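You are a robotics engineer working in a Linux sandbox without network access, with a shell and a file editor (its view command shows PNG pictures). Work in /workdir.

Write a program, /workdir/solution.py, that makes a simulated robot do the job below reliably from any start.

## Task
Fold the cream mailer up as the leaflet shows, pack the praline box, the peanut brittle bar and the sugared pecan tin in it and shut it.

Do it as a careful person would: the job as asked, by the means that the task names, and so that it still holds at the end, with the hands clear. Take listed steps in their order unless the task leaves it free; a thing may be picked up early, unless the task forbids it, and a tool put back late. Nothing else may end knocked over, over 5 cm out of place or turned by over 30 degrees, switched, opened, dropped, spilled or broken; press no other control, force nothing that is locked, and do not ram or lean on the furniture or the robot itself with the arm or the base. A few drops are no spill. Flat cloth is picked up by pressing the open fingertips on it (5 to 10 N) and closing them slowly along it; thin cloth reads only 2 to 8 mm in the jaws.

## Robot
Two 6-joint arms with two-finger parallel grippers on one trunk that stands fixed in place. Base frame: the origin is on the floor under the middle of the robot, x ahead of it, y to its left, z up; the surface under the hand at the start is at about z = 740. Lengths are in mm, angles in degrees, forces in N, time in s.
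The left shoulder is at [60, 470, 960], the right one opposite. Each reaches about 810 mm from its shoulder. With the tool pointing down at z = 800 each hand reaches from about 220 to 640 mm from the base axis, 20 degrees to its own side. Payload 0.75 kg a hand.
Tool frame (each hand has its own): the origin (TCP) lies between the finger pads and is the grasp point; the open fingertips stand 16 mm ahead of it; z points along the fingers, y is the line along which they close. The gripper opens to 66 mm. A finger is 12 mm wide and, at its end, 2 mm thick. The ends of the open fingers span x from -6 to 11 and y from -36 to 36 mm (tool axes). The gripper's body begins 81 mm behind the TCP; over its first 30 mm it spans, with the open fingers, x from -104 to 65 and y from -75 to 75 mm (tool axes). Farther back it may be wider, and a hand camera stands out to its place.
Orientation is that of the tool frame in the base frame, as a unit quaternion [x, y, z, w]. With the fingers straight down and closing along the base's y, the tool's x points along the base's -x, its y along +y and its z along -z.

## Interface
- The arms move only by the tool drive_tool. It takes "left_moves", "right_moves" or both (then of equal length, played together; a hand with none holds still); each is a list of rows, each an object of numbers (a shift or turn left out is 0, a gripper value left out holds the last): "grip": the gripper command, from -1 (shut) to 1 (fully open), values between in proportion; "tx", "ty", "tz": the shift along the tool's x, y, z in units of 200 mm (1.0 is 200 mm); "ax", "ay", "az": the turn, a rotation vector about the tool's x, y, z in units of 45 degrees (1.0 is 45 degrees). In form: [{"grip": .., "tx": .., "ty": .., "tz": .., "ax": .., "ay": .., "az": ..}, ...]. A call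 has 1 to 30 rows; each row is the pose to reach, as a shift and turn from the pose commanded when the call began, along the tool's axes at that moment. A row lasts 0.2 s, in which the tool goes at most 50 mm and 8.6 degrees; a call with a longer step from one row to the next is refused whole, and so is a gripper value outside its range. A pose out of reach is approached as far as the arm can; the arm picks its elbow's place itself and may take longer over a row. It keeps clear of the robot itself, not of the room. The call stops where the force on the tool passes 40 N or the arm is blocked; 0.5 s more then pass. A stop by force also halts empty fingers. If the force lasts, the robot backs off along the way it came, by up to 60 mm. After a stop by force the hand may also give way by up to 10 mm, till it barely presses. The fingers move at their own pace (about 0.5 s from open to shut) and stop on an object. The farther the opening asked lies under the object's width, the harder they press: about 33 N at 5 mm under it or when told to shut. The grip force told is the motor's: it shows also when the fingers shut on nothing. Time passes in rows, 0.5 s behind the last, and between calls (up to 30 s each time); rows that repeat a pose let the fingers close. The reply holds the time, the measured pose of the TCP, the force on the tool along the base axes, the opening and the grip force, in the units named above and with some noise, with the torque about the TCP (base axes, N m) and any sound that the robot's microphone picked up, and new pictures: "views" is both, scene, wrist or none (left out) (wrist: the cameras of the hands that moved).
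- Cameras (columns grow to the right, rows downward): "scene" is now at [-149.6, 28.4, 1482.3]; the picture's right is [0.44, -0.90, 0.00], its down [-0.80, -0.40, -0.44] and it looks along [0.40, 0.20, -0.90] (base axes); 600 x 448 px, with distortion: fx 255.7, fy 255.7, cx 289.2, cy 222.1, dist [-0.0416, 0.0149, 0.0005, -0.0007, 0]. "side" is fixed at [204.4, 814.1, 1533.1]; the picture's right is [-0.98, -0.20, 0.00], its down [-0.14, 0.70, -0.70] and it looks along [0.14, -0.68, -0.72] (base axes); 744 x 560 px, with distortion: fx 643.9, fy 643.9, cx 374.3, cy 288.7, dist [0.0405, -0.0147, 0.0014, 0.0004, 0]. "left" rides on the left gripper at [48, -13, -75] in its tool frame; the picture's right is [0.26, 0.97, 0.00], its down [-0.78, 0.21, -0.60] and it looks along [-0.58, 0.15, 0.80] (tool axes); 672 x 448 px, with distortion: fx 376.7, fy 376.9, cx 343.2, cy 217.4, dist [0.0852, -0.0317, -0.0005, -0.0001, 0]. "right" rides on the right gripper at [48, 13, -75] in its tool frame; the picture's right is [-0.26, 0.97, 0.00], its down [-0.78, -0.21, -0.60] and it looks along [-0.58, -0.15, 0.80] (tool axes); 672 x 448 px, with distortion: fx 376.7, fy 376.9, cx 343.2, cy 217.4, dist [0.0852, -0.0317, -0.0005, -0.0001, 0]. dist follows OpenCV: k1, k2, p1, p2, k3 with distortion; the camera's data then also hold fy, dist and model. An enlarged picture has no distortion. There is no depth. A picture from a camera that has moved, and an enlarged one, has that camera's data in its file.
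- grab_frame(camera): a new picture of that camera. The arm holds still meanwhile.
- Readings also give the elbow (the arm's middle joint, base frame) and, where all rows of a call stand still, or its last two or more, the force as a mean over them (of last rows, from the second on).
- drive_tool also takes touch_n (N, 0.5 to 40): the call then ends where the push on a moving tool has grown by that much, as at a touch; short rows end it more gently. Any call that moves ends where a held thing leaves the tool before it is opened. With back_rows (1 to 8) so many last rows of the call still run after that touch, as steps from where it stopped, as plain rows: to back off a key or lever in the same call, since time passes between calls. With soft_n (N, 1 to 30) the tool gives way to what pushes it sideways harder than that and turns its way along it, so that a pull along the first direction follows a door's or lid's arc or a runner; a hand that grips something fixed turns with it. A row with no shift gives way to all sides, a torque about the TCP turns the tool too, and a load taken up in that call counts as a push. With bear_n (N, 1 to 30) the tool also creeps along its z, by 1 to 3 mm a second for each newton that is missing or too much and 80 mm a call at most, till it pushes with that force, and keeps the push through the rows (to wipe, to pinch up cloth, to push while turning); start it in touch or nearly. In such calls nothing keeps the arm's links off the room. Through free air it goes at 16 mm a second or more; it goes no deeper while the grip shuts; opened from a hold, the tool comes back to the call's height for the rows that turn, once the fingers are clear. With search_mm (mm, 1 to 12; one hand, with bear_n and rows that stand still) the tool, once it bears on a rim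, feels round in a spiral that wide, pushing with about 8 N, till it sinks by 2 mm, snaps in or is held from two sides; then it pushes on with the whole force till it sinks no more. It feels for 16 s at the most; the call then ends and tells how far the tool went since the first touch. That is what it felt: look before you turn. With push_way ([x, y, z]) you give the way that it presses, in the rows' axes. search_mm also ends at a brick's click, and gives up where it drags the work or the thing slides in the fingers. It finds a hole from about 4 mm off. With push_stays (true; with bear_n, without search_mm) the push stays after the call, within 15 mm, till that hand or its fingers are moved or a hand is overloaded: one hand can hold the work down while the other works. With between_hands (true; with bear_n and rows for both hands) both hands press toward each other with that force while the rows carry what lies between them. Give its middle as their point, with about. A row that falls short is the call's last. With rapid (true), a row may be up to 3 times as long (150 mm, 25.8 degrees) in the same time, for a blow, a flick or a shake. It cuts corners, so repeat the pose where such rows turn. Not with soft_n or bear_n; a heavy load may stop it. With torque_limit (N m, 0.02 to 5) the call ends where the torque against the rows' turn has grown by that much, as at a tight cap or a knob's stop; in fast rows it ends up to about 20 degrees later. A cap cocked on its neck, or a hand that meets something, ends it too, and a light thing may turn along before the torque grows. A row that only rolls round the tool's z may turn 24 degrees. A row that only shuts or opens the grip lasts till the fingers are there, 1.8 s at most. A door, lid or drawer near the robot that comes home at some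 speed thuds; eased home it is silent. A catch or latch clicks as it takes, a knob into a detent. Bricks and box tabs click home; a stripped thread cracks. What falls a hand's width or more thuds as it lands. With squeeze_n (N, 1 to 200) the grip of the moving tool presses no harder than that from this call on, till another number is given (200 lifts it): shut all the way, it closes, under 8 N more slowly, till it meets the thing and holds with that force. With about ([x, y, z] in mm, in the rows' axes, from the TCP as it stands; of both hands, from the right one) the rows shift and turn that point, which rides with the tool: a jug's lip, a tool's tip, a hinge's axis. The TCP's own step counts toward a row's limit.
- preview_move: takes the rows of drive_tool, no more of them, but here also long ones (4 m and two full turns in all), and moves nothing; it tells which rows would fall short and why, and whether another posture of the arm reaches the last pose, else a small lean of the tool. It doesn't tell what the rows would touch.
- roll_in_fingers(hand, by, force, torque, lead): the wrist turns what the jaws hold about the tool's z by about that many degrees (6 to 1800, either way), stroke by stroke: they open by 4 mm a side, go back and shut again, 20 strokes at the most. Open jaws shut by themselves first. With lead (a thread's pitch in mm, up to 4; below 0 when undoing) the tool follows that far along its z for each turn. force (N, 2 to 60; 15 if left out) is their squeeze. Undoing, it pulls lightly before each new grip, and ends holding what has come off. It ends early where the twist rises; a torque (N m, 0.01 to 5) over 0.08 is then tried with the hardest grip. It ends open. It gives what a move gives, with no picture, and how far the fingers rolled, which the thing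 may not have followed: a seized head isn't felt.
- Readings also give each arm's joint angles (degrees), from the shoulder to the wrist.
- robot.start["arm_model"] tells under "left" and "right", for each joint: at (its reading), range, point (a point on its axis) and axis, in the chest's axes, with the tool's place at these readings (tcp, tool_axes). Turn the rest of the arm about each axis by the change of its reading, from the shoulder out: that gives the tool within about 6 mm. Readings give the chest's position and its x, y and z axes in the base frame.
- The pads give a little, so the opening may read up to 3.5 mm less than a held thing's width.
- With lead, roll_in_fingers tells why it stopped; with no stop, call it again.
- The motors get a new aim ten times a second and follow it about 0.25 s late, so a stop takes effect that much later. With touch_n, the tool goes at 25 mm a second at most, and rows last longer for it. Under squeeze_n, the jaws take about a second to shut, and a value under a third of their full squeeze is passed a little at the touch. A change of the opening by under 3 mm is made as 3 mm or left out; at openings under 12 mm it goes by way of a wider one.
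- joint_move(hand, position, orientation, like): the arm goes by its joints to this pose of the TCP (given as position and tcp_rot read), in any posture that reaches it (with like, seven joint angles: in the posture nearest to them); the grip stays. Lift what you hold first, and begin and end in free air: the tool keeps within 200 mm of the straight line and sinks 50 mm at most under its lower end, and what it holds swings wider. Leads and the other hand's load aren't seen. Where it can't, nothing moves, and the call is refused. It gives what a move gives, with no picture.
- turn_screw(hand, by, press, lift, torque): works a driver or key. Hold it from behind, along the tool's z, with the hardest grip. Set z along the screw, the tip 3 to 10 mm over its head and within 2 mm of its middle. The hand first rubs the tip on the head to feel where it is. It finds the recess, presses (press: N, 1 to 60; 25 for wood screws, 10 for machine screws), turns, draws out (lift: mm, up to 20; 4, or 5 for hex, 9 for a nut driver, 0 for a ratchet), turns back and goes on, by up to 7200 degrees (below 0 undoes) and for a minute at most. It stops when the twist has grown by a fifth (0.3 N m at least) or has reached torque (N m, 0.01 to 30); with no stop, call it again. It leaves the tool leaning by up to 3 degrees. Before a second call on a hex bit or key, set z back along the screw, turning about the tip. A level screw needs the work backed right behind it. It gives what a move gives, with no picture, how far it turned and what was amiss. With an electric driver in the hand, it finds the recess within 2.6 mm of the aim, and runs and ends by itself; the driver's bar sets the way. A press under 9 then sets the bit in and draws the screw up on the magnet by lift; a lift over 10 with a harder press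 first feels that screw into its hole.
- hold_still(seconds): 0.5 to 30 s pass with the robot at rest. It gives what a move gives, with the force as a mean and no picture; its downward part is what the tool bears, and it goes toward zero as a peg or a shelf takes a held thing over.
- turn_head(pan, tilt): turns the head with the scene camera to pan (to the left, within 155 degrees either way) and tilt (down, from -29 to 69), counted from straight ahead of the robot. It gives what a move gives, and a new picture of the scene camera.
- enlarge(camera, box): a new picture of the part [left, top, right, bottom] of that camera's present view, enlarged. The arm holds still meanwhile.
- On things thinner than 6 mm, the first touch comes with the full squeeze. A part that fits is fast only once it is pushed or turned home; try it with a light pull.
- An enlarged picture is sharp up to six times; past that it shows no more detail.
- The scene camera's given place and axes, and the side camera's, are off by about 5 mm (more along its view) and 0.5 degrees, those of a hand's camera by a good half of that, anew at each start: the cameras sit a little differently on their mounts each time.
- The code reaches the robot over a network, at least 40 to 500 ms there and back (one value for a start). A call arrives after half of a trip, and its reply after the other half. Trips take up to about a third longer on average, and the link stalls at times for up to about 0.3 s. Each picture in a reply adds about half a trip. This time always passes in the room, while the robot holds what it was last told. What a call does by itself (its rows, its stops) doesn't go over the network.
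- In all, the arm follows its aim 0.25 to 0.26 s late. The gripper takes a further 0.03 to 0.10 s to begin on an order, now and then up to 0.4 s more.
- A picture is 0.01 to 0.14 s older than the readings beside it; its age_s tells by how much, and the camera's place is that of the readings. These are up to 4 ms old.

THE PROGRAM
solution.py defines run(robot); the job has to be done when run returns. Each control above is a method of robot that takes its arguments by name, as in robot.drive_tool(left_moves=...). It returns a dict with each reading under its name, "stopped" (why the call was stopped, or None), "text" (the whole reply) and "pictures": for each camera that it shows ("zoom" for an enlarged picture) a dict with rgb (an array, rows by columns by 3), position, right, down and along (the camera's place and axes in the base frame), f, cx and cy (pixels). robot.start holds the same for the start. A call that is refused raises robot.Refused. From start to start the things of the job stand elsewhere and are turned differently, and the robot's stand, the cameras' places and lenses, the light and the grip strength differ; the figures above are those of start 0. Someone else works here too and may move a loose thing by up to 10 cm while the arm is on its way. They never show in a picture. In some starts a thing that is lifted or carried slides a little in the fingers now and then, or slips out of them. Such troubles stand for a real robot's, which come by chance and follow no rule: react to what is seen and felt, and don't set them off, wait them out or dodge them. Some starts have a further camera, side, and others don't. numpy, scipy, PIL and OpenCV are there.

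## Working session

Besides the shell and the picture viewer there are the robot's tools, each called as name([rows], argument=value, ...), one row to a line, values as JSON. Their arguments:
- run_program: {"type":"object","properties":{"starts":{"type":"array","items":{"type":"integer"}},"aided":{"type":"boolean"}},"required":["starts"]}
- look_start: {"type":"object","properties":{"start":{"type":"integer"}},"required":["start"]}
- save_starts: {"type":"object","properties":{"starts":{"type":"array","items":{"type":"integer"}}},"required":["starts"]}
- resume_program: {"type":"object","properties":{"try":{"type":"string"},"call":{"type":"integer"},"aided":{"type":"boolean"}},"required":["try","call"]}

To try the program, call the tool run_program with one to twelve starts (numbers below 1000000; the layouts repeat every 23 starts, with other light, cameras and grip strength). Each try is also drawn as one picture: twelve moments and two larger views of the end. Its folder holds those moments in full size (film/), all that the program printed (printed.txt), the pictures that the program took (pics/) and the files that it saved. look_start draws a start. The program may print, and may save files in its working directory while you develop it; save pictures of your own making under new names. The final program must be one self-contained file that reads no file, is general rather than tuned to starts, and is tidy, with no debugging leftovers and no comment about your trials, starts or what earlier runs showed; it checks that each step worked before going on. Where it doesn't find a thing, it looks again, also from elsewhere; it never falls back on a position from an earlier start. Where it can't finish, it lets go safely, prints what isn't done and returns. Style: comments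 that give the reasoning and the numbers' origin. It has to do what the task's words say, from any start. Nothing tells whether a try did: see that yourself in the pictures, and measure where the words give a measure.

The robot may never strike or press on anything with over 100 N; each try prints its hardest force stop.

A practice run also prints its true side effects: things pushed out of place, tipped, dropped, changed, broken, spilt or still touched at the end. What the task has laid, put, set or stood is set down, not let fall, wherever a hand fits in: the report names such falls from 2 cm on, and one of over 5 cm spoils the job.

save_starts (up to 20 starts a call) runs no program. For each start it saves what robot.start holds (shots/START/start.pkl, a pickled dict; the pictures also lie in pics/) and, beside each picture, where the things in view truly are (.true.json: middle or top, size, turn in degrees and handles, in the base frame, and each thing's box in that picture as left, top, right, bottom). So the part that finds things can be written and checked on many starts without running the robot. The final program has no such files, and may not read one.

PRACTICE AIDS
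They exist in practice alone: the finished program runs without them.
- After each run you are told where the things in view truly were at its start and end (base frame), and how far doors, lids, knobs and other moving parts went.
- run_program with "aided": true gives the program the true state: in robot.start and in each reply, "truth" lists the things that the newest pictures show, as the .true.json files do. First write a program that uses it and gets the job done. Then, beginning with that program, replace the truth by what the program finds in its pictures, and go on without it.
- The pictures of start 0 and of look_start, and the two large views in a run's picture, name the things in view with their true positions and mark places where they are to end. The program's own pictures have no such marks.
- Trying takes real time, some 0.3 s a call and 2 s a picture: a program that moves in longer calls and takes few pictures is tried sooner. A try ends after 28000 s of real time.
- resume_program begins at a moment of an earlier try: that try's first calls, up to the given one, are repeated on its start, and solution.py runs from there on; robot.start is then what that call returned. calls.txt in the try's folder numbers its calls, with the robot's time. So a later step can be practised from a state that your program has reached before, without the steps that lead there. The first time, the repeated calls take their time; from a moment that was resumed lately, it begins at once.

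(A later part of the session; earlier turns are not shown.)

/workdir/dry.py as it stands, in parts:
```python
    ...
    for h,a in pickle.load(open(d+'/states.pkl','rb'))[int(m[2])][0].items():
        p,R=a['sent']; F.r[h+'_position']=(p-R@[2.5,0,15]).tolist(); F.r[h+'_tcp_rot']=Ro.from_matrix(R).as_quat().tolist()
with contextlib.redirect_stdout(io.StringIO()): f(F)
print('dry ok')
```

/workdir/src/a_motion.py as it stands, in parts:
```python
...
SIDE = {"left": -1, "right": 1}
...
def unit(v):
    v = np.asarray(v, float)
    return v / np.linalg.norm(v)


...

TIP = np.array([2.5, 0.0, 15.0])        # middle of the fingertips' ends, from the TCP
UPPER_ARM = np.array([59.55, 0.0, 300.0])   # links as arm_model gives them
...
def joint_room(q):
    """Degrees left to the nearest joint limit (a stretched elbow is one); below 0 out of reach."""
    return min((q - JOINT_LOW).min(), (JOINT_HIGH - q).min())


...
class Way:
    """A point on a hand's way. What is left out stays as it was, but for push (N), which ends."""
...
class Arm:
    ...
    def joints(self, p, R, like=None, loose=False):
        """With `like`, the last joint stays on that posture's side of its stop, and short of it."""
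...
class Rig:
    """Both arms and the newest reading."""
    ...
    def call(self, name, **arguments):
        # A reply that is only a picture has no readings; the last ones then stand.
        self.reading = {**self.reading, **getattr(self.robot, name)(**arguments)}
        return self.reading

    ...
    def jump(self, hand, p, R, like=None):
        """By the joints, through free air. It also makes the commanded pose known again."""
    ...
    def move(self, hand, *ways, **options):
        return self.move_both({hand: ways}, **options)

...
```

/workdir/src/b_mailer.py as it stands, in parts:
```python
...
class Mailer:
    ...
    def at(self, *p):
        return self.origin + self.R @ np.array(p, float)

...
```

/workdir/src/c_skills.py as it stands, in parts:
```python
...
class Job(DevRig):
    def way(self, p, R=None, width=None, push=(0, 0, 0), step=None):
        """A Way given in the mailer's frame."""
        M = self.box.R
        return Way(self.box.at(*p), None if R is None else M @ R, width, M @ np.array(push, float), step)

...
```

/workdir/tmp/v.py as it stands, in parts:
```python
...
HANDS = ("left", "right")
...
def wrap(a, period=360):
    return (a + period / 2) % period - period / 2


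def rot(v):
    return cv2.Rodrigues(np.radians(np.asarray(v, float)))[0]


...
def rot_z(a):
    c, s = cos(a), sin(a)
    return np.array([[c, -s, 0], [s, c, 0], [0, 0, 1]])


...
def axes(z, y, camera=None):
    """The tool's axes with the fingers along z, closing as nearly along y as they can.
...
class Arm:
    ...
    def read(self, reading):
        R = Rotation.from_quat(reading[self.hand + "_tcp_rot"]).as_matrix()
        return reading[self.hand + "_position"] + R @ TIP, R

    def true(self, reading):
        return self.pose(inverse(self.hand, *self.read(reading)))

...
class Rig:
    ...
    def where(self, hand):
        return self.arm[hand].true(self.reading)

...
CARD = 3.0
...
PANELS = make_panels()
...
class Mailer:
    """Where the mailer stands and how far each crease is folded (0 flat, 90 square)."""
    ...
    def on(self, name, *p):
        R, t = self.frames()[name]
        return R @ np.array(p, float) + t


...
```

```bash
cd /workdir; cat > src/c_vision.py <<'E'


# ------------------------------------------------------------------ pictures

TABLE = 740.0


class View:
    """A picture with its camera; `camera` (axes, place) replaces the one that was read."""

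    def __init__(self, picture, camera=None):
        self.rgb = cv2.GaussianBlur(picture["rgb"].astype(np.float32), (0, 0), 0.8)
        self.size = np.array(self.rgb.shape[1::-1])
        self.f = np.array([picture["f"], picture.get("fy", picture["f"])])
        self.centre = np.array([picture["cx"], picture["cy"]]) - 0.5     # pixel centres at whole numbers
        self.dist = np.array(picture.get("dist", np.zeros(5)), float)
        self.camera = camera or camera_of(picture)
        red, green, blue = cv2.split(self.rgb)
        # Card is the brightest thing in view, and wood differs from it most in blue.
        self.light = (green + 2 * blue) / 3
        self.light /= max(np.percentile(self.light, 99), 120)
        # The robot is dark and has no colour.
        dark = (red - blue < 0.3 * red + 3) & (abs(red - green) < 0.12 * red + 4) & (self.light < 0.4) | (red + green < 70)
        self.dark = cv2.morphologyEx(dark.astype(np.uint8), cv2.MORPH_OPEN, np.ones((4, 4)))

    def pixels(self, P, camera=None):
        R, origin = camera or self.camera
        c = (P - origin) @ R
        depth = np.maximum(c[..., 2], 1)
        x, y = np.clip(c[..., 0] / depth, -1.6, 1.6), np.clip(c[..., 1] / depth, -1.6, 1.6)
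        k1, k2, p1, p2, _ = self.dist
        r = x * x + y * y
        k = 1 + r * (k1 + k2 * np.minimum(r, 1.5))
        return np.stack([x * k + 2 * p1 * x * y + p2 * (r + 2 * x * x),
                         y * k + 2 * p2 * x * y + p1 * (r + 2 * y * y)], -1) * self.f + self.centre

    def sample(self, image, uv, outside=0):
        uv = uv.astype(np.float32)
        return cv2.remap(image.astype(np.float32), uv[..., 0], uv[..., 1], cv2.INTER_LINEAR, borderValue=outside)


def camera_of(picture):
    R = np.c_[picture["right"], picture["down"], picture["along"]]
    return Rotation.from_matrix(R).as_matrix(), np.array(picture["position"], float)


def nudged(camera, x):
    """The camera after a turn x[:3] and a shift x[3:6] in its own axes."""
    return camera[0] @ rot(x[:3]), camera[1] + camera[0] @ x[3:6]


class Plan:
    """A grid of square cells on a level plane; rows run along the base's x, columns along its y."""

    def __init__(self, low, high, cell, z=TABLE):
        self.low, self.cell = np.array(low[:2], float), cell
        x, y = np.meshgrid(np.arange(low[0], high[0], cell), np.arange(low[1], high[1], cell), indexing="ij")
        self.points = np.stack([x, y, np.full_like(x, z)], -1).astype(float)

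    def seen(self, view, image):
        return view.sample(image, view.pixels(self.points))

    def filled(self, *polygons):
        mask = np.zeros(self.points.shape[:2], np.uint8)
        for polygon in polygons:
            cv2.fillPoly(mask, [np.int32(16 * (polygon[:, 1::-1] - self.low[::-1]) / self.cell)], 1, shift=4)
        return mask

    def match(self, score, shape, yaws, band):
        """Best place and yaw for shape(yaw): score high within it and low in a band round it."""
        half = int(max(abs(np.vstack(shape(yaw))[:, :2]).max() for yaw in yaws) / self.cell + band / self.cell) + 1
        stamp = Plan(-half * self.cell * np.ones(2), (half + 0.5) * self.cell * np.ones(2), self.cell)
        score = cv2.copyMakeBorder(score, *[half] * 4, cv2.BORDER_CONSTANT)
        best = (-np.inf,)
        for yaw in yaws:
            inner = stamp.filled(*shape(yaw))
            outer = cv2.distanceTransform(1 - inner, cv2.DIST_L2, 3) * self.cell < band
            ring = outer - inner.astype(np.float32)
            fit = cv2.matchTemplate(score, np.float32(inner / inner.sum() - ring / ring.sum()) / 2, cv2.TM_CCORR)
            if fit.max() > best[0]:
                best = (fit.max(), self.points.reshape(-1, 3)[fit.argmax()], yaw)
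        return best


def align(view, outline, spread, reaches, x=None):
    """Fits parameters, known to `spread`, so that a model's edges fall on the picture's.

    outline(x) gives the edges that show at x: a function from parameters to their pixels, their
    outward normals and the sign of their step in brightness (0 if unknown). Each edge point is
    drawn to the steps within `reach` pixels along its normal, the nearer the stronger.
    Gives the parameters, their covariance and the number of edge points found and sought.
    """
    spread = np.array(spread, float)
    x = np.zeros(len(spread)) if x is None else np.array(x, float)
    for reach in reaches:
        pixels, normals, signs = outline(x)
        uv = pixels(x)
        if len(uv) < 4:
            return x, np.diag(spread ** 2), 0, 0
        J = np.stack([((pixels(x + d / 100) - uv) * normals).sum(1) * 100 for d in np.diag(spread)], 1)
        t = np.arange(-reach, reach + 0.1, 0.5)
        steps, clear = edge_steps(view, uv, normals, signs, t)
        change = np.zeros(len(x))
        for width in reach * np.array([0.5, 0.4, 0.3, 0.25]):
            pull = steps * np.exp(-0.5 * ((t - (J @ change)[:, None]) / width) ** 2)
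            total = pull.sum(1) + 1e-9
            found = total / (total + 0.5)
            # Neighbouring points err alike, so each counts as if good to a few pixels only.
            weight = found / (width + 1) ** 2
            knowledge = J.T @ (J * weight[:, None]) + np.eye(len(x))
            change = np.linalg.solve(knowledge, J.T @ (weight * (pull @ t) / total) - x / spread)
        x = x + change * spread
    return x, np.linalg.inv(knowledge) * np.outer(spread, spread), found.sum(), clear[:, len(t) // 2].sum()


def edge_steps(view, uv, normals, signs, t):
    """How sharply brightness falls outward at the offsets t, and where the view of that is clear."""
    line = uv[:, None] + normals[:, None] * t[:, None]
    fall = view.sample(view.light, line - normals[:, None]) - view.sample(view.light, line + normals[:, None])
    clear = view.sample(cv2.erode(1 - view.dark, np.ones((9, 9)), borderValue=0), line) > 0.9
    # A card's edge against wood falls by over 0.1 in two pixels, grain and creases by under 0.04;
    # card against card shows only by its shading.
    step = np.where(signs[:, None], (fall * signs[:, None] - 0.03) / 0.1, (abs(fall) - 0.012) / 0.04)
    return np.maximum(step, 0) ** 2 * (clear | (signs[:, None] < 0)), clear


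# ------------------------------------------------------------------ seeing the mailer

def make_rim():
    """Points along all panels' outlines: panel, place, outward way, and the crease they lie on."""
    rim = []
    for index, (name, (_, _, _, outline)) in enumerate(PANELS.items()):
        turning = np.sign(cv2.contourArea(np.float32(outline), True))
        for a, b in zip(outline, np.roll(outline, -1, 0)):
            length = np.linalg.norm(b - a)
            for u in (np.arange(round(length / 7)) + 0.5) / max(round(length / 7), 1):
                p, out = a + u * (b - a), turning * np.array([b[1] - a[1], a[0] - b[0]]) / length
                beyond = panel_at(p + 0.6 * out)
                rim.append((index, *p, *out, -1 if beyond < 0 else max(index, beyond)))
    rim = np.array(rim)
    return rim[:, 0].astype(int), rim[:, 1:3], rim[:, 3:5], rim[:, 5].astype(int)


FLAT = Plan((-260, -140), (260, 280), 0.5)
PANEL_MAP = np.max([(i + 1) * FLAT.filled(panel[3]) for i, panel in enumerate(PANELS.values())], 0).astype(int) - 1


def panel_at(p):
    i = np.clip(np.round((p[..., :2] - FLAT.low) / FLAT.cell).astype(int), 0, np.array(PANEL_MAP.shape) - 1)
    return PANEL_MAP[i[..., 0], i[..., 1]]


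RIM = make_rim()


def stacked(box):
    frames = box.frames()
    return np.array([frames[name][0] for name in PANELS]), np.array([frames[name][1] for name in PANELS])


def card_hit(R, t, eye, P):
    """How far in front of the points P the rays from the eye first meet card (-inf: not at all)."""
    start = np.einsum("ki,kij->kj", eye - t, R)[:, None]
    ray = np.einsum("ni,kij->knj", P - eye, R)
    share = (CARD / 2 - start[..., 2]) / np.where(abs(ray[..., 2]) < 1e-6, 1e-6, ray[..., 2])
    hit = (panel_at(np.clip(start + share[..., None] * ray, -999, 999)) == np.arange(len(R))[:, None]) & (share > 0)
    return np.where(hit, 1 - share, -np.inf).max(0) * np.linalg.norm(P - eye, axis=1)


def mailer_outline(view, model):
    """For align(); model(x) gives the mailer and the camera."""

    def outline(x):
        box, camera = model(x)
        R, t = stacked(box)
        index, flat, out, crease = RIM
        A = R[index]
        P = np.einsum("nij,nj->ni", A, np.c_[flat, np.full(len(flat), CARD / 2)]) + t[index]
        outward = np.einsum("nij,nj->ni", A[:, :, :2], out)
        sight = P - camera[1]
        across = np.cross(np.cross(A[:, :, 2], outward), sight)
        across *= (np.sign((across * outward).sum(1)) / np.linalg.norm(across, axis=1))[:, None]
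        # Of the card's two faces, the edge of that which sticks out farther is the outline.
        local = np.c_[flat, CARD * ((across * A[:, :, 2]).sum(1) > 0)]
        bent = abs(np.array([0, *box.angles.values(), 90]))[crease] > 25
        backed = card_hit(R, t, camera[1], P + 4 * across) > -np.inf
        uv = view.pixels(P, camera)
        keep = (bent & (card_hit(R, t, camera[1], P) < 5) & ((uv > -30) & (uv < view.size + 30)).all(1)
                & ~(backed & (P[:, 2] < TABLE + 4) & (crease < 0)))
        normals = view.pixels(P + np.cross(A[:, :, 2], outward), camera) - uv
        normals = normals[:, ::-1] * [1, -1] / np.linalg.norm(normals, axis=1)[:, None]
        normals *= np.sign((normals * (view.pixels(P + across, camera) - uv)).sum(1))[:, None]
        index, local, normals, signs = index[keep], local[keep], normals[keep], 1 - backed[keep]

        def pixels(x):
            box, camera = model(x)
            R, t = stacked(box)
            # The last parameter is the blur by which a bright thing looks bigger.
            return view.pixels(np.einsum("nij,nj->ni", R[index], local) + t[index], camera) + x[-1] * signs[:, None] * normals

        return pixels, normals, signs

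    return outline


def card_score(view):
    """Near 1 on card, near -1 on wood, 0 where the robot is in the way."""
    return np.clip((view.light - 0.72) / 0.1, -1, 1) * (1 - view.dark)


def find_blank(view):
    """The flat blank, wherever it lies, and the share of its outline that is seen there."""
    plan = Plan((150, -560), (760, 560), 4)
    shape = lambda yaw: [panel[3] @ rot_z(yaw)[:2, :2].T for panel in PANELS.values()]
    _, origin, yaw = plan.match(plan.seen(view, card_score(view)), shape, range(-180, 180, 3), 20)
    model = lambda x: (Mailer(origin + [x[0], x[1], 0], rot_z(yaw + x[2])), view.camera)
    x, _, found, sought = align(view, mailer_outline(view, model), [8, 8, 4, 0.5], (12, 6, 4))
    return model(x)[0], found / max(sought, 100)
E
cat > exp/t1.py <<'E'
import sys,time; sys.path.insert(0,'/workdir/tmp')
from v import *
import pickle,json
np.set_printoptions(precision=1,suppress=True,linewidth=200)
ims=[]
def overlay(view,box,camera=None):
    im=np.ascontiguousarray(view.rgb[...,::-1].astype('u1')); im[view.dark>0]=(90,0,0)
    px,n,s=mailer_outline(view,lambda x:(box,camera or view.camera))([0])
    for p,k in zip(px([0]),s): cv2.circle(im,tuple(np.int32(p*16)),20,(0,0,255) if k else (0,200,0),-1,cv2.LINE_AA,4)
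    return im
if __name__=='__main__':
  for n in range(23):
    st=pickle.load(open(f'shots/{n}/start.pkl','rb'))
    T={t['name']:t for t in json.load(open(f'shots/{n}/pics/000_scene.true.json'))['things']}['cream mailer']
    t0=time.time(); v=View(st['pictures']['scene']); b,q=find_blank(v); o=[n,b.origin[:2]-T['centre'][:2],round(wrap(b.yaw-T['yaw']),1),round(q,2),round(time.time()-t0,2)]
    for h in HANDS:
        w=View(st['pictures'][h]); x,C,f,s=align(w,mailer_outline(w,lambda x:(b,nudged(w.camera,x))),[3,3,3,10,10,10,.5],(60,40,24,12,6,4))
        o+=['|',x,round(f),s,np.sqrt(np.diag(C))[3:6]]
        if n in (0,8,9,13,16,21): ims.append(overlay(w,b,nudged(w.camera,x)))
    print(*o)
  cv2.imwrite('tmp/a.png',cv2.resize(np.vstack([np.hstack(ims[i:i+4]) for i in (0,4,8)]),None,fx=.7,fy=.7,interpolation=cv2.INTER_AREA))
E
cat src/a_motion.py src/b_mailer.py src/c_vision.py > tmp/v.py; python3 exp/t1.py
```

```text
0 [ 3.7 -5.2] -0.2 0.84 0.2 | [ 1.1 -0.7  1.6 -4.9 14.1 17.7  0. ] 53 52 [6.9 6.  2.5] | [-0.3 -0.3  1.3 -2.  -0.6  4.4 -0.2] 63 64 [3.5 6.8 2.1]
1 [11.3  5.3] 0.2 0.98 0.19 | [-0.4  1.9 -2.8 -6.4  2.4 12.7 -0.2] 69 70 [7.2 6.2 2.9] | [ 0.6  1.1  2.5  8.7 -2.8  7.5 -0.1] 43 44 [7.2 8.  4.3]
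2 [-5.1 -7.4] 0.5 1.02 0.19 | [ -2.8   2.8   1.7 -10.   -3.8   1.4  -0.1] 81 81 [3.8 5.4 1.8] | [-1.7 -0.9 -3.7 -3.4  0.   8.4 -0. ] 31 32 [8.7 8.7 4.5]
3 [-2.8 -6.8] 0.5 0.99 0.18 | [ 0.4  1.   1.1 -1.3 -6.7 -3.5 -0.2] 121 123 [4.2 2.6 2. ] | [ 0.2 -0.  -1.5 -4.5 -3.2 -0.9 -0.2] 80 80 [5.4 3.5 2.7]
4 [4.3 6.6] 0.3 0.99 0.18 | [ 0.6 -0.9 -0.6  7.8 -2.4  4.  -0.1] 115 117 [3.3 2.1 1.5] | [ 0.4 -1.6  5.2 12.6 -6.8  2.4 -0.1] 96 97 [3.4 3.  1.5]
5 [ 0.3 -7.6] 0.8 0.99 0.18 | [ 2.2 -1.1  1.4 -0.6 -1.9  6.9 -0.1] 96 97 [2.4 1.6 1.2] | [-0.1 -3.1 -3.2 -4.4  2.8  6.3 -0.1] 32 32 [7.5 7.5 3.6]
6 [-5.3 -0.4] -0.4 0.93 0.18 | [ 1.6  1.3 -2.5  2.6 -6.2 -1.4 -0.1] 58 61 [5.6 6.1 2.1] | [-0.6 -1.3  0.1  1.8 -6.2 -2.7 -0.1] 79 80 [5.3 4.3 2.3]
7 [-2.6  0.1] -0.6 0.84 0.19 | [-1.1  0.1  2.5 -3.  -2.8  0.2  0.1] 40 41 [5.  6.7 2.6] | [ 2.2 -0.5  7.9  3.3 -4.  -3.8 -0. ] 24 24 [5.7 8.4 7.5]
8 [-5.  -1.4] -0.5 0.98 0.19 | [ -0.2  -3.4   3.3   2.1 -11.1   2.2  -0.1] 99 101 [4.5 2.3 1.6] | [ 1.  -0.9  2.6  0.5 -2.5  0.7 -0. ] 36 37 [8.  8.2 5.2]
9 [-0.5  1.7] 0.7 0.96 0.19 | [-1.7  0.6 -0.5 -1.6 -7.1 -0.4 -0.3] 76 77 [4.5 4.4 2.4] | [-1.3 -3.1 -0.9 -4.9  0.8  0.4 -0.1] 51 52 [8.1 8.8 3.8]
10 [ 4.3 -3.8] 0.2 0.98 0.19 | [-2.2 -2.   5.2 -3.8 -6.5  8.1 -0. ] 87 89 [4.7 2.7 2. ] | [-0.3 -0.4 -0.6 -0.5  0.1  1.9 -0. ] 31 32 [8.1 8.5 5.7]
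11 [ 4.4 -9.3] 0.1 0.98 0.2 | [-2.7  1.2  3.1 -5.9  3.2  6.3 -0.2] 78 79 [4.4 5.6 1.3] | [ 2.2  0.4  3.2 -1.3 -1.1  2.9 -0.2] 75 76 [5.2 4.3 2.8]
12 [ 8.3 10.3] 0.4 0.98 0.19 | [ 4.1  2.4 -3.2  7.7  1.5  7.8 -0.2] 78 79 [3.4 5.7 1.5] | [-1.   0.2 -2.6 -1.7  1.4  0.5 -0. ] 17 18 [8.9 8.7 8.5]
13 [2.9 3.9] 0.7 1.01 0.19 | [-1.  -0.1 -0.6 -0.9 -4.3  4.4 -0.2] 64 75 [5.2 5.4 1.6] | [ 0.8  0.3  2.1  5.1 -0.9 -0.4 -0.3] 83 84 [4.6 5.4 1.6]
14 [9.9 5.3] -0.1 0.98 0.19 | [ 1.2 -3.5  0.2  4.7  0.5  2.  -0.1] 104 106 [3.  2.1 1.2] | [-1.9 -0.1  0.3  0.9  3.4  4.  -0.1] 26 25 [8.7 9.  5.5]
15 [4.6 3.9] 0.9 0.99 0.19 | [-3.2  1.3 -0.2 -2.9  0.4  6.2  0.1] 99 101 [4.8 2.  1.3] | [-0.5  2.9  1.3  5.8  1.4 -0.5  0. ] 16 16 [8.8 8.9 9.7]
16 [4.8 1.4] -0.3 0.8 0.2 | [ 0.8 -0.4 -0.6 -1.1  4.5  6.  -0.1] 54 55 [6.8 4.8 4.7] | [ 1.5 -0.1  2.9 -0.5 -0.8  1.4  0. ] 48 49 [4.9 8.1 3. ]
17 [-6.9 -5.3] 0.4 0.98 0.19 | [ 2.9 -0.  -1.1 -2.2 -5.9 -2.5 -0.3] 65 66 [3.3 5.6 1.9] | [-0.8 -3.   2.2  2.5 -2.7  2.7 -0.1] 68 68 [5.3 6.3 2.5]
18 [-6.1  1.2] 0.5 0.99 0.19 | [ 1.2 -0.2  0.8  0.2 -2.5  1.1 -0. ] 28 27 [8.8 8.7 6.6] | [-0.7 -1.1 -3.  -3.5  2.6 -0.4 -0.1] 39 38 [8.3 7.8 4.3]
19 [-3.9 -4.2] 1.6 0.99 0.19 | [ -0.1   2.8  -2.4  -6.8 -11.2   2.2  -0.1] 105 107 [3.5 2.7 1.6] | [-0.5 -0.7 -1.1 -1.  -0.7  2.3 -0.1] 28 29 [8.  7.2 4.3]
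20 [-11.9   6. ] 0.5 0.84 0.19 | [  0.9  -1.9   0.2   6.6 -12.7  -4.   -0.1] 95 95 [3.9 2.  1. ] | [ 0.5 -0.6  0.3 -2.8 -1.3 -6.3 -0.1] 41 41 [8.  7.6 4.3]
21 [-1.1  1.1] -0.7 0.83 0.2 | [ 0.7  0.1 -2.9  1.3 -1.3 -4.  -0.3] 63 64 [4.2 6.5 2.2] | [-0.3 -1.7  2.5  6.5 -2.5  3.2  0. ] 60 58 [4.9 5.6 2.4]
22 [10.3  0.8] 0.3 0.94 0.19 | [-1.5 -0.5  2.4 -1.8  2.4 12.   0. ] 93 93 [3.  2.5 1.3] | [-0.5 -1.7 -0.4  1.1  1.3  4.6  0. ] 18 18 [7.2 8.9 8.1]/workdir/tmp/v.py:558: RuntimeWarning: invalid value encountered in divide
  normals = normals[:, ::-1] * [1, -1] / np.linalg.norm(normals, axis=1)[:, None]
```

View /workdir/tmp/a.png

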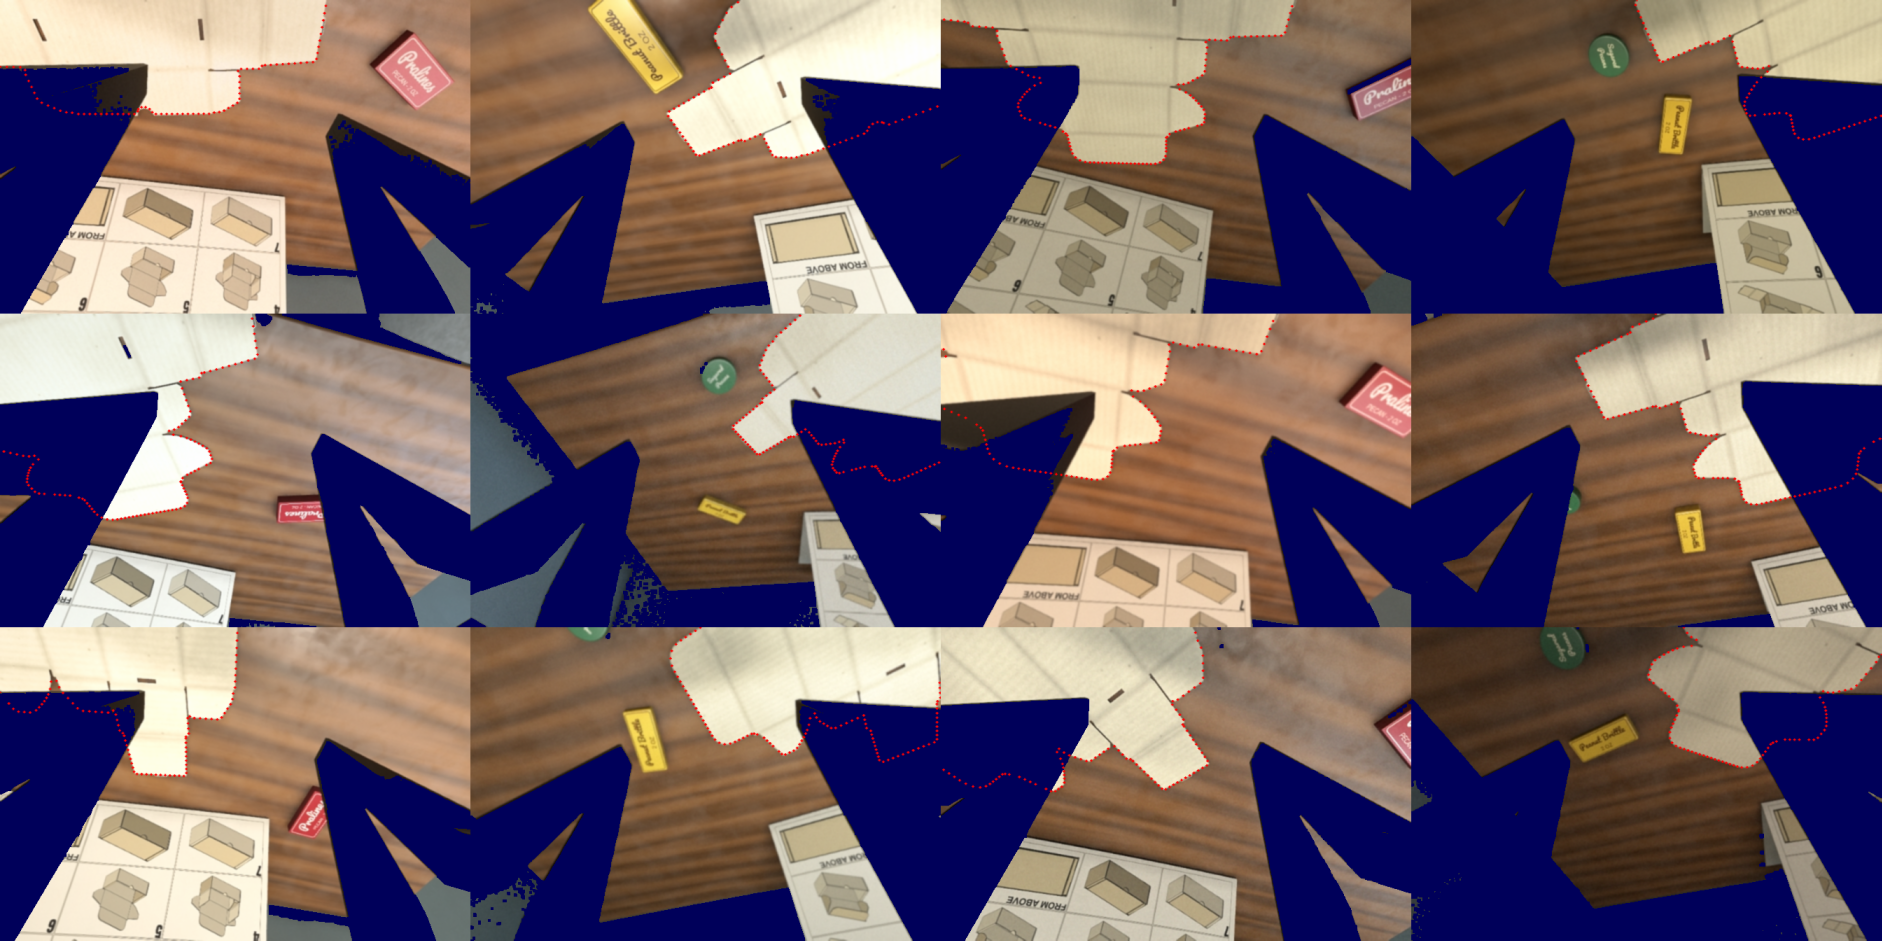

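```bash
cd /workdir; cat > exp/t2.py <<'E'
import sys,time; sys.path.insert(0,'/workdir/tmp')
from v import *
import pickle,json
np.set_printoptions(precision=2,suppress=True,linewidth=200)
def lines(g,w=33):
    xa,xb,z,sa,ta,sb,tb,yb=g
    P=[];T=[]
    for s in (-1,1):
        for d in np.arange(2,34,2.): P+=[[xa-sa*d,s*(w+ta*d),z-d],[xb+sb*d,s*(w+yb+tb*d),z-d]]; T+=[[s*sa,-ta,s],[s*sb,tb,-s]]
        for u in np.linspace(.15,.85,8): P+=[[xa+u*(xb-xa),s*w,z]]; T+=[[s,0,0]]
    return np.array(P),np.array(T)
D=[]
for n in range(23):
    st=pickle.load(open(f'shots/{n}/start.pkl','rb'))
    for h in HANDS:
        v=View(st['pictures'][h]); R=Rotation.from_quat(st[h+'_tcp_rot']).as_matrix(); v.camera=(R.T@v.camera[0],R.T@(v.camera[1]-st[h+'_position']))
        v.light=np.minimum(v.rgb[...,0]/110,1.)*.6
        D.append([n,h,v,np.zeros(6)])
print(D[0][2].camera,D[2][2].camera,D[1][2].camera)
g=np.array([-3,8,15,.32,0,.32,.42,2.])
def outl(v,g):
    P,T=lines(g)
    def o(x):
        c=nudged(v.camera,x); n=v.pixels(P+T,c)-v.pixels(P,c); n=n[:,::-1]*[1,-1]/np.linalg.norm(n,axis=1)[:,None]
        return (lambda x:v.pixels(P,nudged(v.camera,x))),n*SG,-np.ones(len(P))
    return o
SG=int(sys.argv[1])
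for it in range(6):
    M=[]
    for d in D:
        v=d[2]; d[3],C,f,s=align(v,outl(v,g),[.3,.3,.3,3,3,3],(40,24,12,6,4))
        px,n,sg=outl(v,g)(d[3]); t=np.arange(-6,6.1,.5); S,_=edge_steps(v,px(d[3]),n,sg,t); ok=S.sum(1)>3
        M.append((px(d[3])+n*((S@t)/(S.sum(1)+1e-9))[:,None],n,ok))
    def res(p):
        P,_=lines(p[:8]); X=p[8:].reshape(-1,6); o=[]
        for d,(uv,n,ok),x in zip(D,M,X): o+=[((d[2].pixels(P,nudged(d[2].camera,x))-uv)*n).sum(1)[ok],x/[.3,.3,.3,3,3,3]]
        return np.concatenate(o)
    from scipy.sparse import lil_matrix
    sp=lil_matrix((sum(m[2].sum()+6 for m in M),8+6*len(D))); sp[:,:8]=1; i=0
    for k,m in enumerate(M): sp[i:i+m[2].sum()+6,8+6*k:14+6*k]=1; i+=m[2].sum()+6
    o=least_squares(res,np.r_[g,np.ravel([d[3] for d in D])],loss='soft_l1',jac_sparsity=sp,x_scale='jac',max_nfev=30); g=o.x[:8]; print(g,np.median(abs(o.fun)))
X=o.x[8:].reshape(-1,6); print(X[::2].mean(0),X[1::2].mean(0),X.std(0))
ims=[]
for d,x in list(zip(D,X))[:12]:
    v=d[2]; im=np.ascontiguousarray(np.clip((v.rgb[...,::-1]/255)**.6*255,0,255).astype('u1'))
    px,n,_=outl(v,g)(x)
    for p,q in zip(px(x),n): cv2.line(im,tuple(np.int32(p*16)),tuple(np.int32((p+4*q)*16)),(0,0,255),1,cv2.LINE_AA,4)
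    ims.append(im[50:300,100:572])
cv2.imwrite('tmp/a.png',np.vstack([np.hstack(ims[i:i+4]) for i in (0,4,8)]))
E
sed -i 's|weight = found / (width + 1) \*\* 2|weight = found / width ** 2|; s|for width in reach \* np.array(\[0.5, 0.4, 0.3, 0.25\])|for width in reach * np.array([0.5, 0.4, 0.3, 0.25, 0.25, 0.25])|; s|\[1, -1\] / np.linalg.norm(normals, axis=1)\[:, None\]|[1, -1] / (np.linalg.norm(normals, axis=1)[:, None] + 1e-9)|' src/c_vision.py; cat src/a_motion.py src/b_mailer.py src/c_vision.py > tmp/v.py; time python3 exp/t2.py 1
```

```text
(array([[ 0.26, -0.77, -0.58],
       [ 0.97,  0.21,  0.15],
       [ 0.  , -0.6 ,  0.8 ]]), array([ 48.01, -12.68, -75.16])) (array([[ 0.26, -0.78, -0.58],
       [ 0.97,  0.2 ,  0.15],
       [-0.  , -0.6 ,  0.8 ]]), array([ 47.85, -13.48, -75.21])) (array([[-0.25, -0.78, -0.58],
       [ 0.97, -0.2 , -0.15],
       [-0.  , -0.6 ,  0.8 ]]), array([ 48.32,  12.09, -74.68]))
[-1.01  9.73 11.57  0.33  0.08  0.2   0.44  1.31] 0.1641549337412903
[-0.92  9.08 14.94  0.34  0.09  0.21  0.42  0.58] 0.14665396736616443
[-0.93  9.09 14.95  0.34  0.09  0.21  0.43  0.57] 0.13988015636451112
[-0.92  9.09 14.95  0.34  0.09  0.21  0.43  0.57] 0.14029083354474026
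[-0.92  9.09 14.95  0.34  0.09  0.21  0.43  0.57] 0.14110923974522913
[-0.92  9.09 14.95  0.34  0.09  0.21  0.43  0.57] 0.1404247800344971
[ 0.04  0.07 -0.06  0.84 -0.42  1.  ] [-0.04  0.07 -0.05 -0.22  0.81 -1.18] [0.16 0.13 0.16 1.88 1.9  3.51]
real	0m6.278s
user	0m6.039s
sys	0m0.370s
```

View /workdir/tmp/a.png

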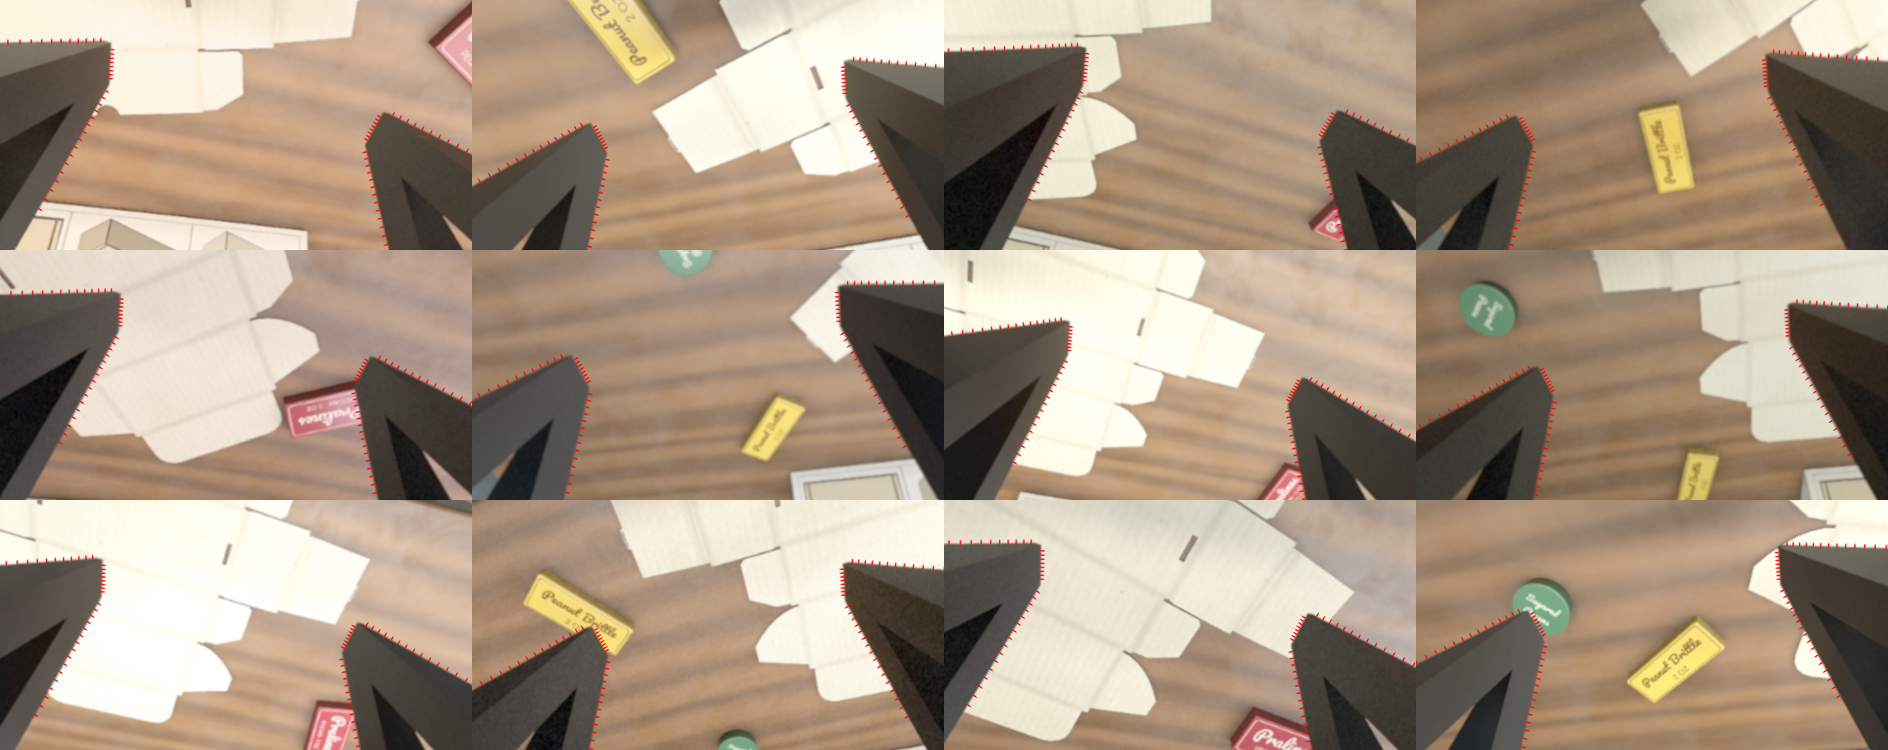

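```bash
cd /workdir
sed -i 's/TIP = np.array(\[2.5, 0.0, 15.0\])/TIP = np.array([4.0, 0.0, 15.0])/' src/a_motion.py; sed -i 's/R@\[2.5,0,15\]/R@[4,0,15]/' dry.py
cat > exp/e25.py <<'E'
import pickle,os
DRY=os.environ.get('DRY')
def leaning(side, out, back):
    return unit([-side * np.tan(np.radians(out)), -np.tan(np.radians(back)), -1])
def zoom(g,P,margin=0):
    v=View(g.scene); uv=v.pixels(P); lo=np.maximum(uv.min(0)-margin,0); hi=np.minimum(uv.max(0)+margin,v.size-1)
    r=g.call('enlarge',camera='scene',box=[int(lo[0]),int(lo[1]),int(hi[0]),int(hi[1])])['pictures']
    return r['zoom'] if not DRY else g.scene
def run(robot):
    g=Rig(robot); out={'start':robot.start,'shots':[],'touch':[]}; M=rot_z(-90)
    for h in HANDS: g.jump(h,[270,-SIDE[h]*480,960],axes(-Z,Y))
    g.scene=g.call('turn_head',pan=0,tilt=55)['pictures']['scene']; out['scene']=g.scene
    out['wide']=zoom(g,np.array([[x,y,740] for x in (190,850) for y in (-580,580)]))
    b,q=find_blank(View(out['wide'])); print(b.origin,b.yaw,q)
    out['close']=zoom(g,np.array([b.at(*p,0) for p in RIM[1]]),6)
    for h in HANDS:
        s=SIDE[h]; g.move(h,Way(width=0)); mount=camera_of(robot.start['pictures'][h]); p0,R0=g.arm[h].read(robot.start); mount=(R0.T@mount[0],R0.T@(mount[1]-p0))
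        T=b.at(0,45,0); T[0]=np.clip(T[0],330,430)
        for o,bk,az in ((0,-20,-45),(10,-25,0),(10,0,0),(30,-10,0),(35,25,45),(25,0,90),(55,5,90),(65,15,90),(20,20,135),(15,15,170),(40,0,170),(5,0,-90)):
            z=M@leaning(s,o,bk); c=rot_z(s*az)@X; R=axes(z,np.cross(z,c),c)
            p=T-260*(R@mount[0])[:,2]-R@mount[1]; p[2]=max(p[2],850)
            qq=g.arm[h].joints(p,R)
            if joint_room(qq)<3: print('skip',h,o,bk,az,np.round(qq)); continue
            t=g.reading['t']
            try: g.jump(h,p,R)
            except robot.Refused as e: print('refused',e); continue
            r=dict(g.reading); pic=g.call('grab_frame',camera=h)['pictures'][h]
            r.pop('pictures'); out['shots'].append((h,(o,bk,az),r,pic)); print(h,o,bk,az,np.round(p),np.round(qq),round(g.reading['t']-t,1))
        for o,bk,az in ((30,0,90),(0,-15,-90),(10,0,0)):
            z=M@leaning(s,o,bk); c=rot_z(s*az)@X; R=axes(z,np.cross(z,c),c); p=b.at(0,0,3); p=max((b.at(x,y,3) for x,y in ((0,0),(0,75),(70,0),(-70,0))),key=lambda p:-np.linalg.norm(p-[390,-s*50,743]))
            try:
                g.jump(h,p+110*Z,R); g.move(h,Way(p+20*Z))
                for d in (10,4,-2,-6,-10,-14,-20,-10,30,110):
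                    g.move(h,Way(p+d*Z,step=4 if d<20 else 24)); r=dict(g.reading); r.pop('pictures'); out['touch'].append((h,(o,bk,az),d,g.arm[h].aim,r))
            except (Trouble,robot.Refused) as e: print('touch',e)
        g.jump(h,[270,-SIDE[h]*480,960],axes(-Z,Y))
    pickle.dump(out,open('cal.pkl','wb'))
E
cat src/a_motion.py src/b_mailer.py src/c_vision.py exp/e25.py > solution.py; sed -i 's/^with contextlib.redirect_stdout(io.StringIO()): f(F)/with contextlib.redirect_stdout(sys.stdout if os.environ.get("V") else io.StringIO()): f(F)/' dry.py; V=1 python3 dry.py 4; V=1 python3 dry.py 13 | grep -v "^left\|^right"
```

```text
[357.25097067 -17.41680636 740.        ] -93.71138152322781 0.9862163199671862
left 0 -20 -45 [412.  75. 870.] [ 55.  31.  81. -20.  57. -69.] 0.0
left 10 -25 0 [449.  32. 885.] [  54.   34.   75.  -19.   50. -114.] 0.0
skip left 10 0 0 [  42.   69.   11.    7.   93. -137.]
left 30 -10 0 [489.  69. 850.] [  37.   36.   81.   28.   41. -159.] 0.0
skip left 35 25 45 [ 33.  74.  11.  40.  94. 172.]
left 25 0 90 [429. -66. 892.] [ 50.  53.  38.  17.  70. 137.] 0.0
left 55 5 90 [442.  16. 892.] [35. 36. 86. 69. 48. 83.] 0.0
left 65 15 90 [466.  40. 875.] [29. 43. 84. 81. 59. 78.] 0.0
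skip left 20 20 135 [49. 67. 11. 27. 98. 99.]
left 15 15 170 [335. -27. 887.] [53. 46. 52. 21. 80. 58.] 0.0
left 40 0 170 [301.  25. 857.] [ 51.  21. 109.  58.  28.  12.] 0.0
left 5 0 -90 [376.  96. 850.] [ 49.  31.  83.   4.  62. -43.] 0.0
right 0 -20 -45 [ 410. -116.  870.] [ 52.  25.  91. -20.  52. -70.] 0.0
right 10 -25 0 [448. -74. 885.] [  51.   28.   86.  -19.   44. -116.] 0.0
right 10 0 0 [507. -68. 852.] [  39.   53.   43.    8.   78. -142.] 0.0
right 30 -10 0 [ 488. -111.  850.] [  33.   31.   89.   32.   39. -166.] 0.0
skip right 35 25 45 [ 30.  74.  11.  40.  96. 172.]
right 25 0 90 [430.  25. 892.] [ 47.  43.  57.  19.  62. 131.] 0.0
right 55 5 90 [443. -57. 891.] [31. 32. 92. 70. 51. 77.] 0.0
right 65 15 90 [467. -82. 874.] [24. 40. 89. 80. 62. 74.] 0.0
right 20 20 135 [394.  27. 894.] [46. 59. 27. 27. 93. 93.] 0.0
right 15 15 170 [336. -13. 887.] [50. 38. 66. 21. 75. 53.] 0.0
right 40 0 170 [302. -65. 858.] [ 47.  17. 117.  62.  29.   3.] 0.0
right 5 0 -90 [ 375. -135.  850.] [ 45.  26.  92.   4.  59. -47.] 0.0
dry ok
[372.84854837  74.81366231 740.        ] -87.28300234492869 1.0093894138382866
skip left 30 -10 0 [  26.   29.   93.   35.   41. -172.]
skip left 35 25 45 [ 25.  74.  11.  40.  99. 168.]
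skip right 10 0 0 [  45.   70.   11.    7.   92. -134.]
skip right 35 25 45 [ 36.  74.  11.  40.  92. 172.]
skip right 25 0 90 [ 52.  68.  11.  15.  81. 143.]
skip right 20 20 135 [ 51.  68.  11.  27.  96. 100.]
skip right 15 15 170 [55. 67. 11. 21. 97. 67.]
dry ok
```

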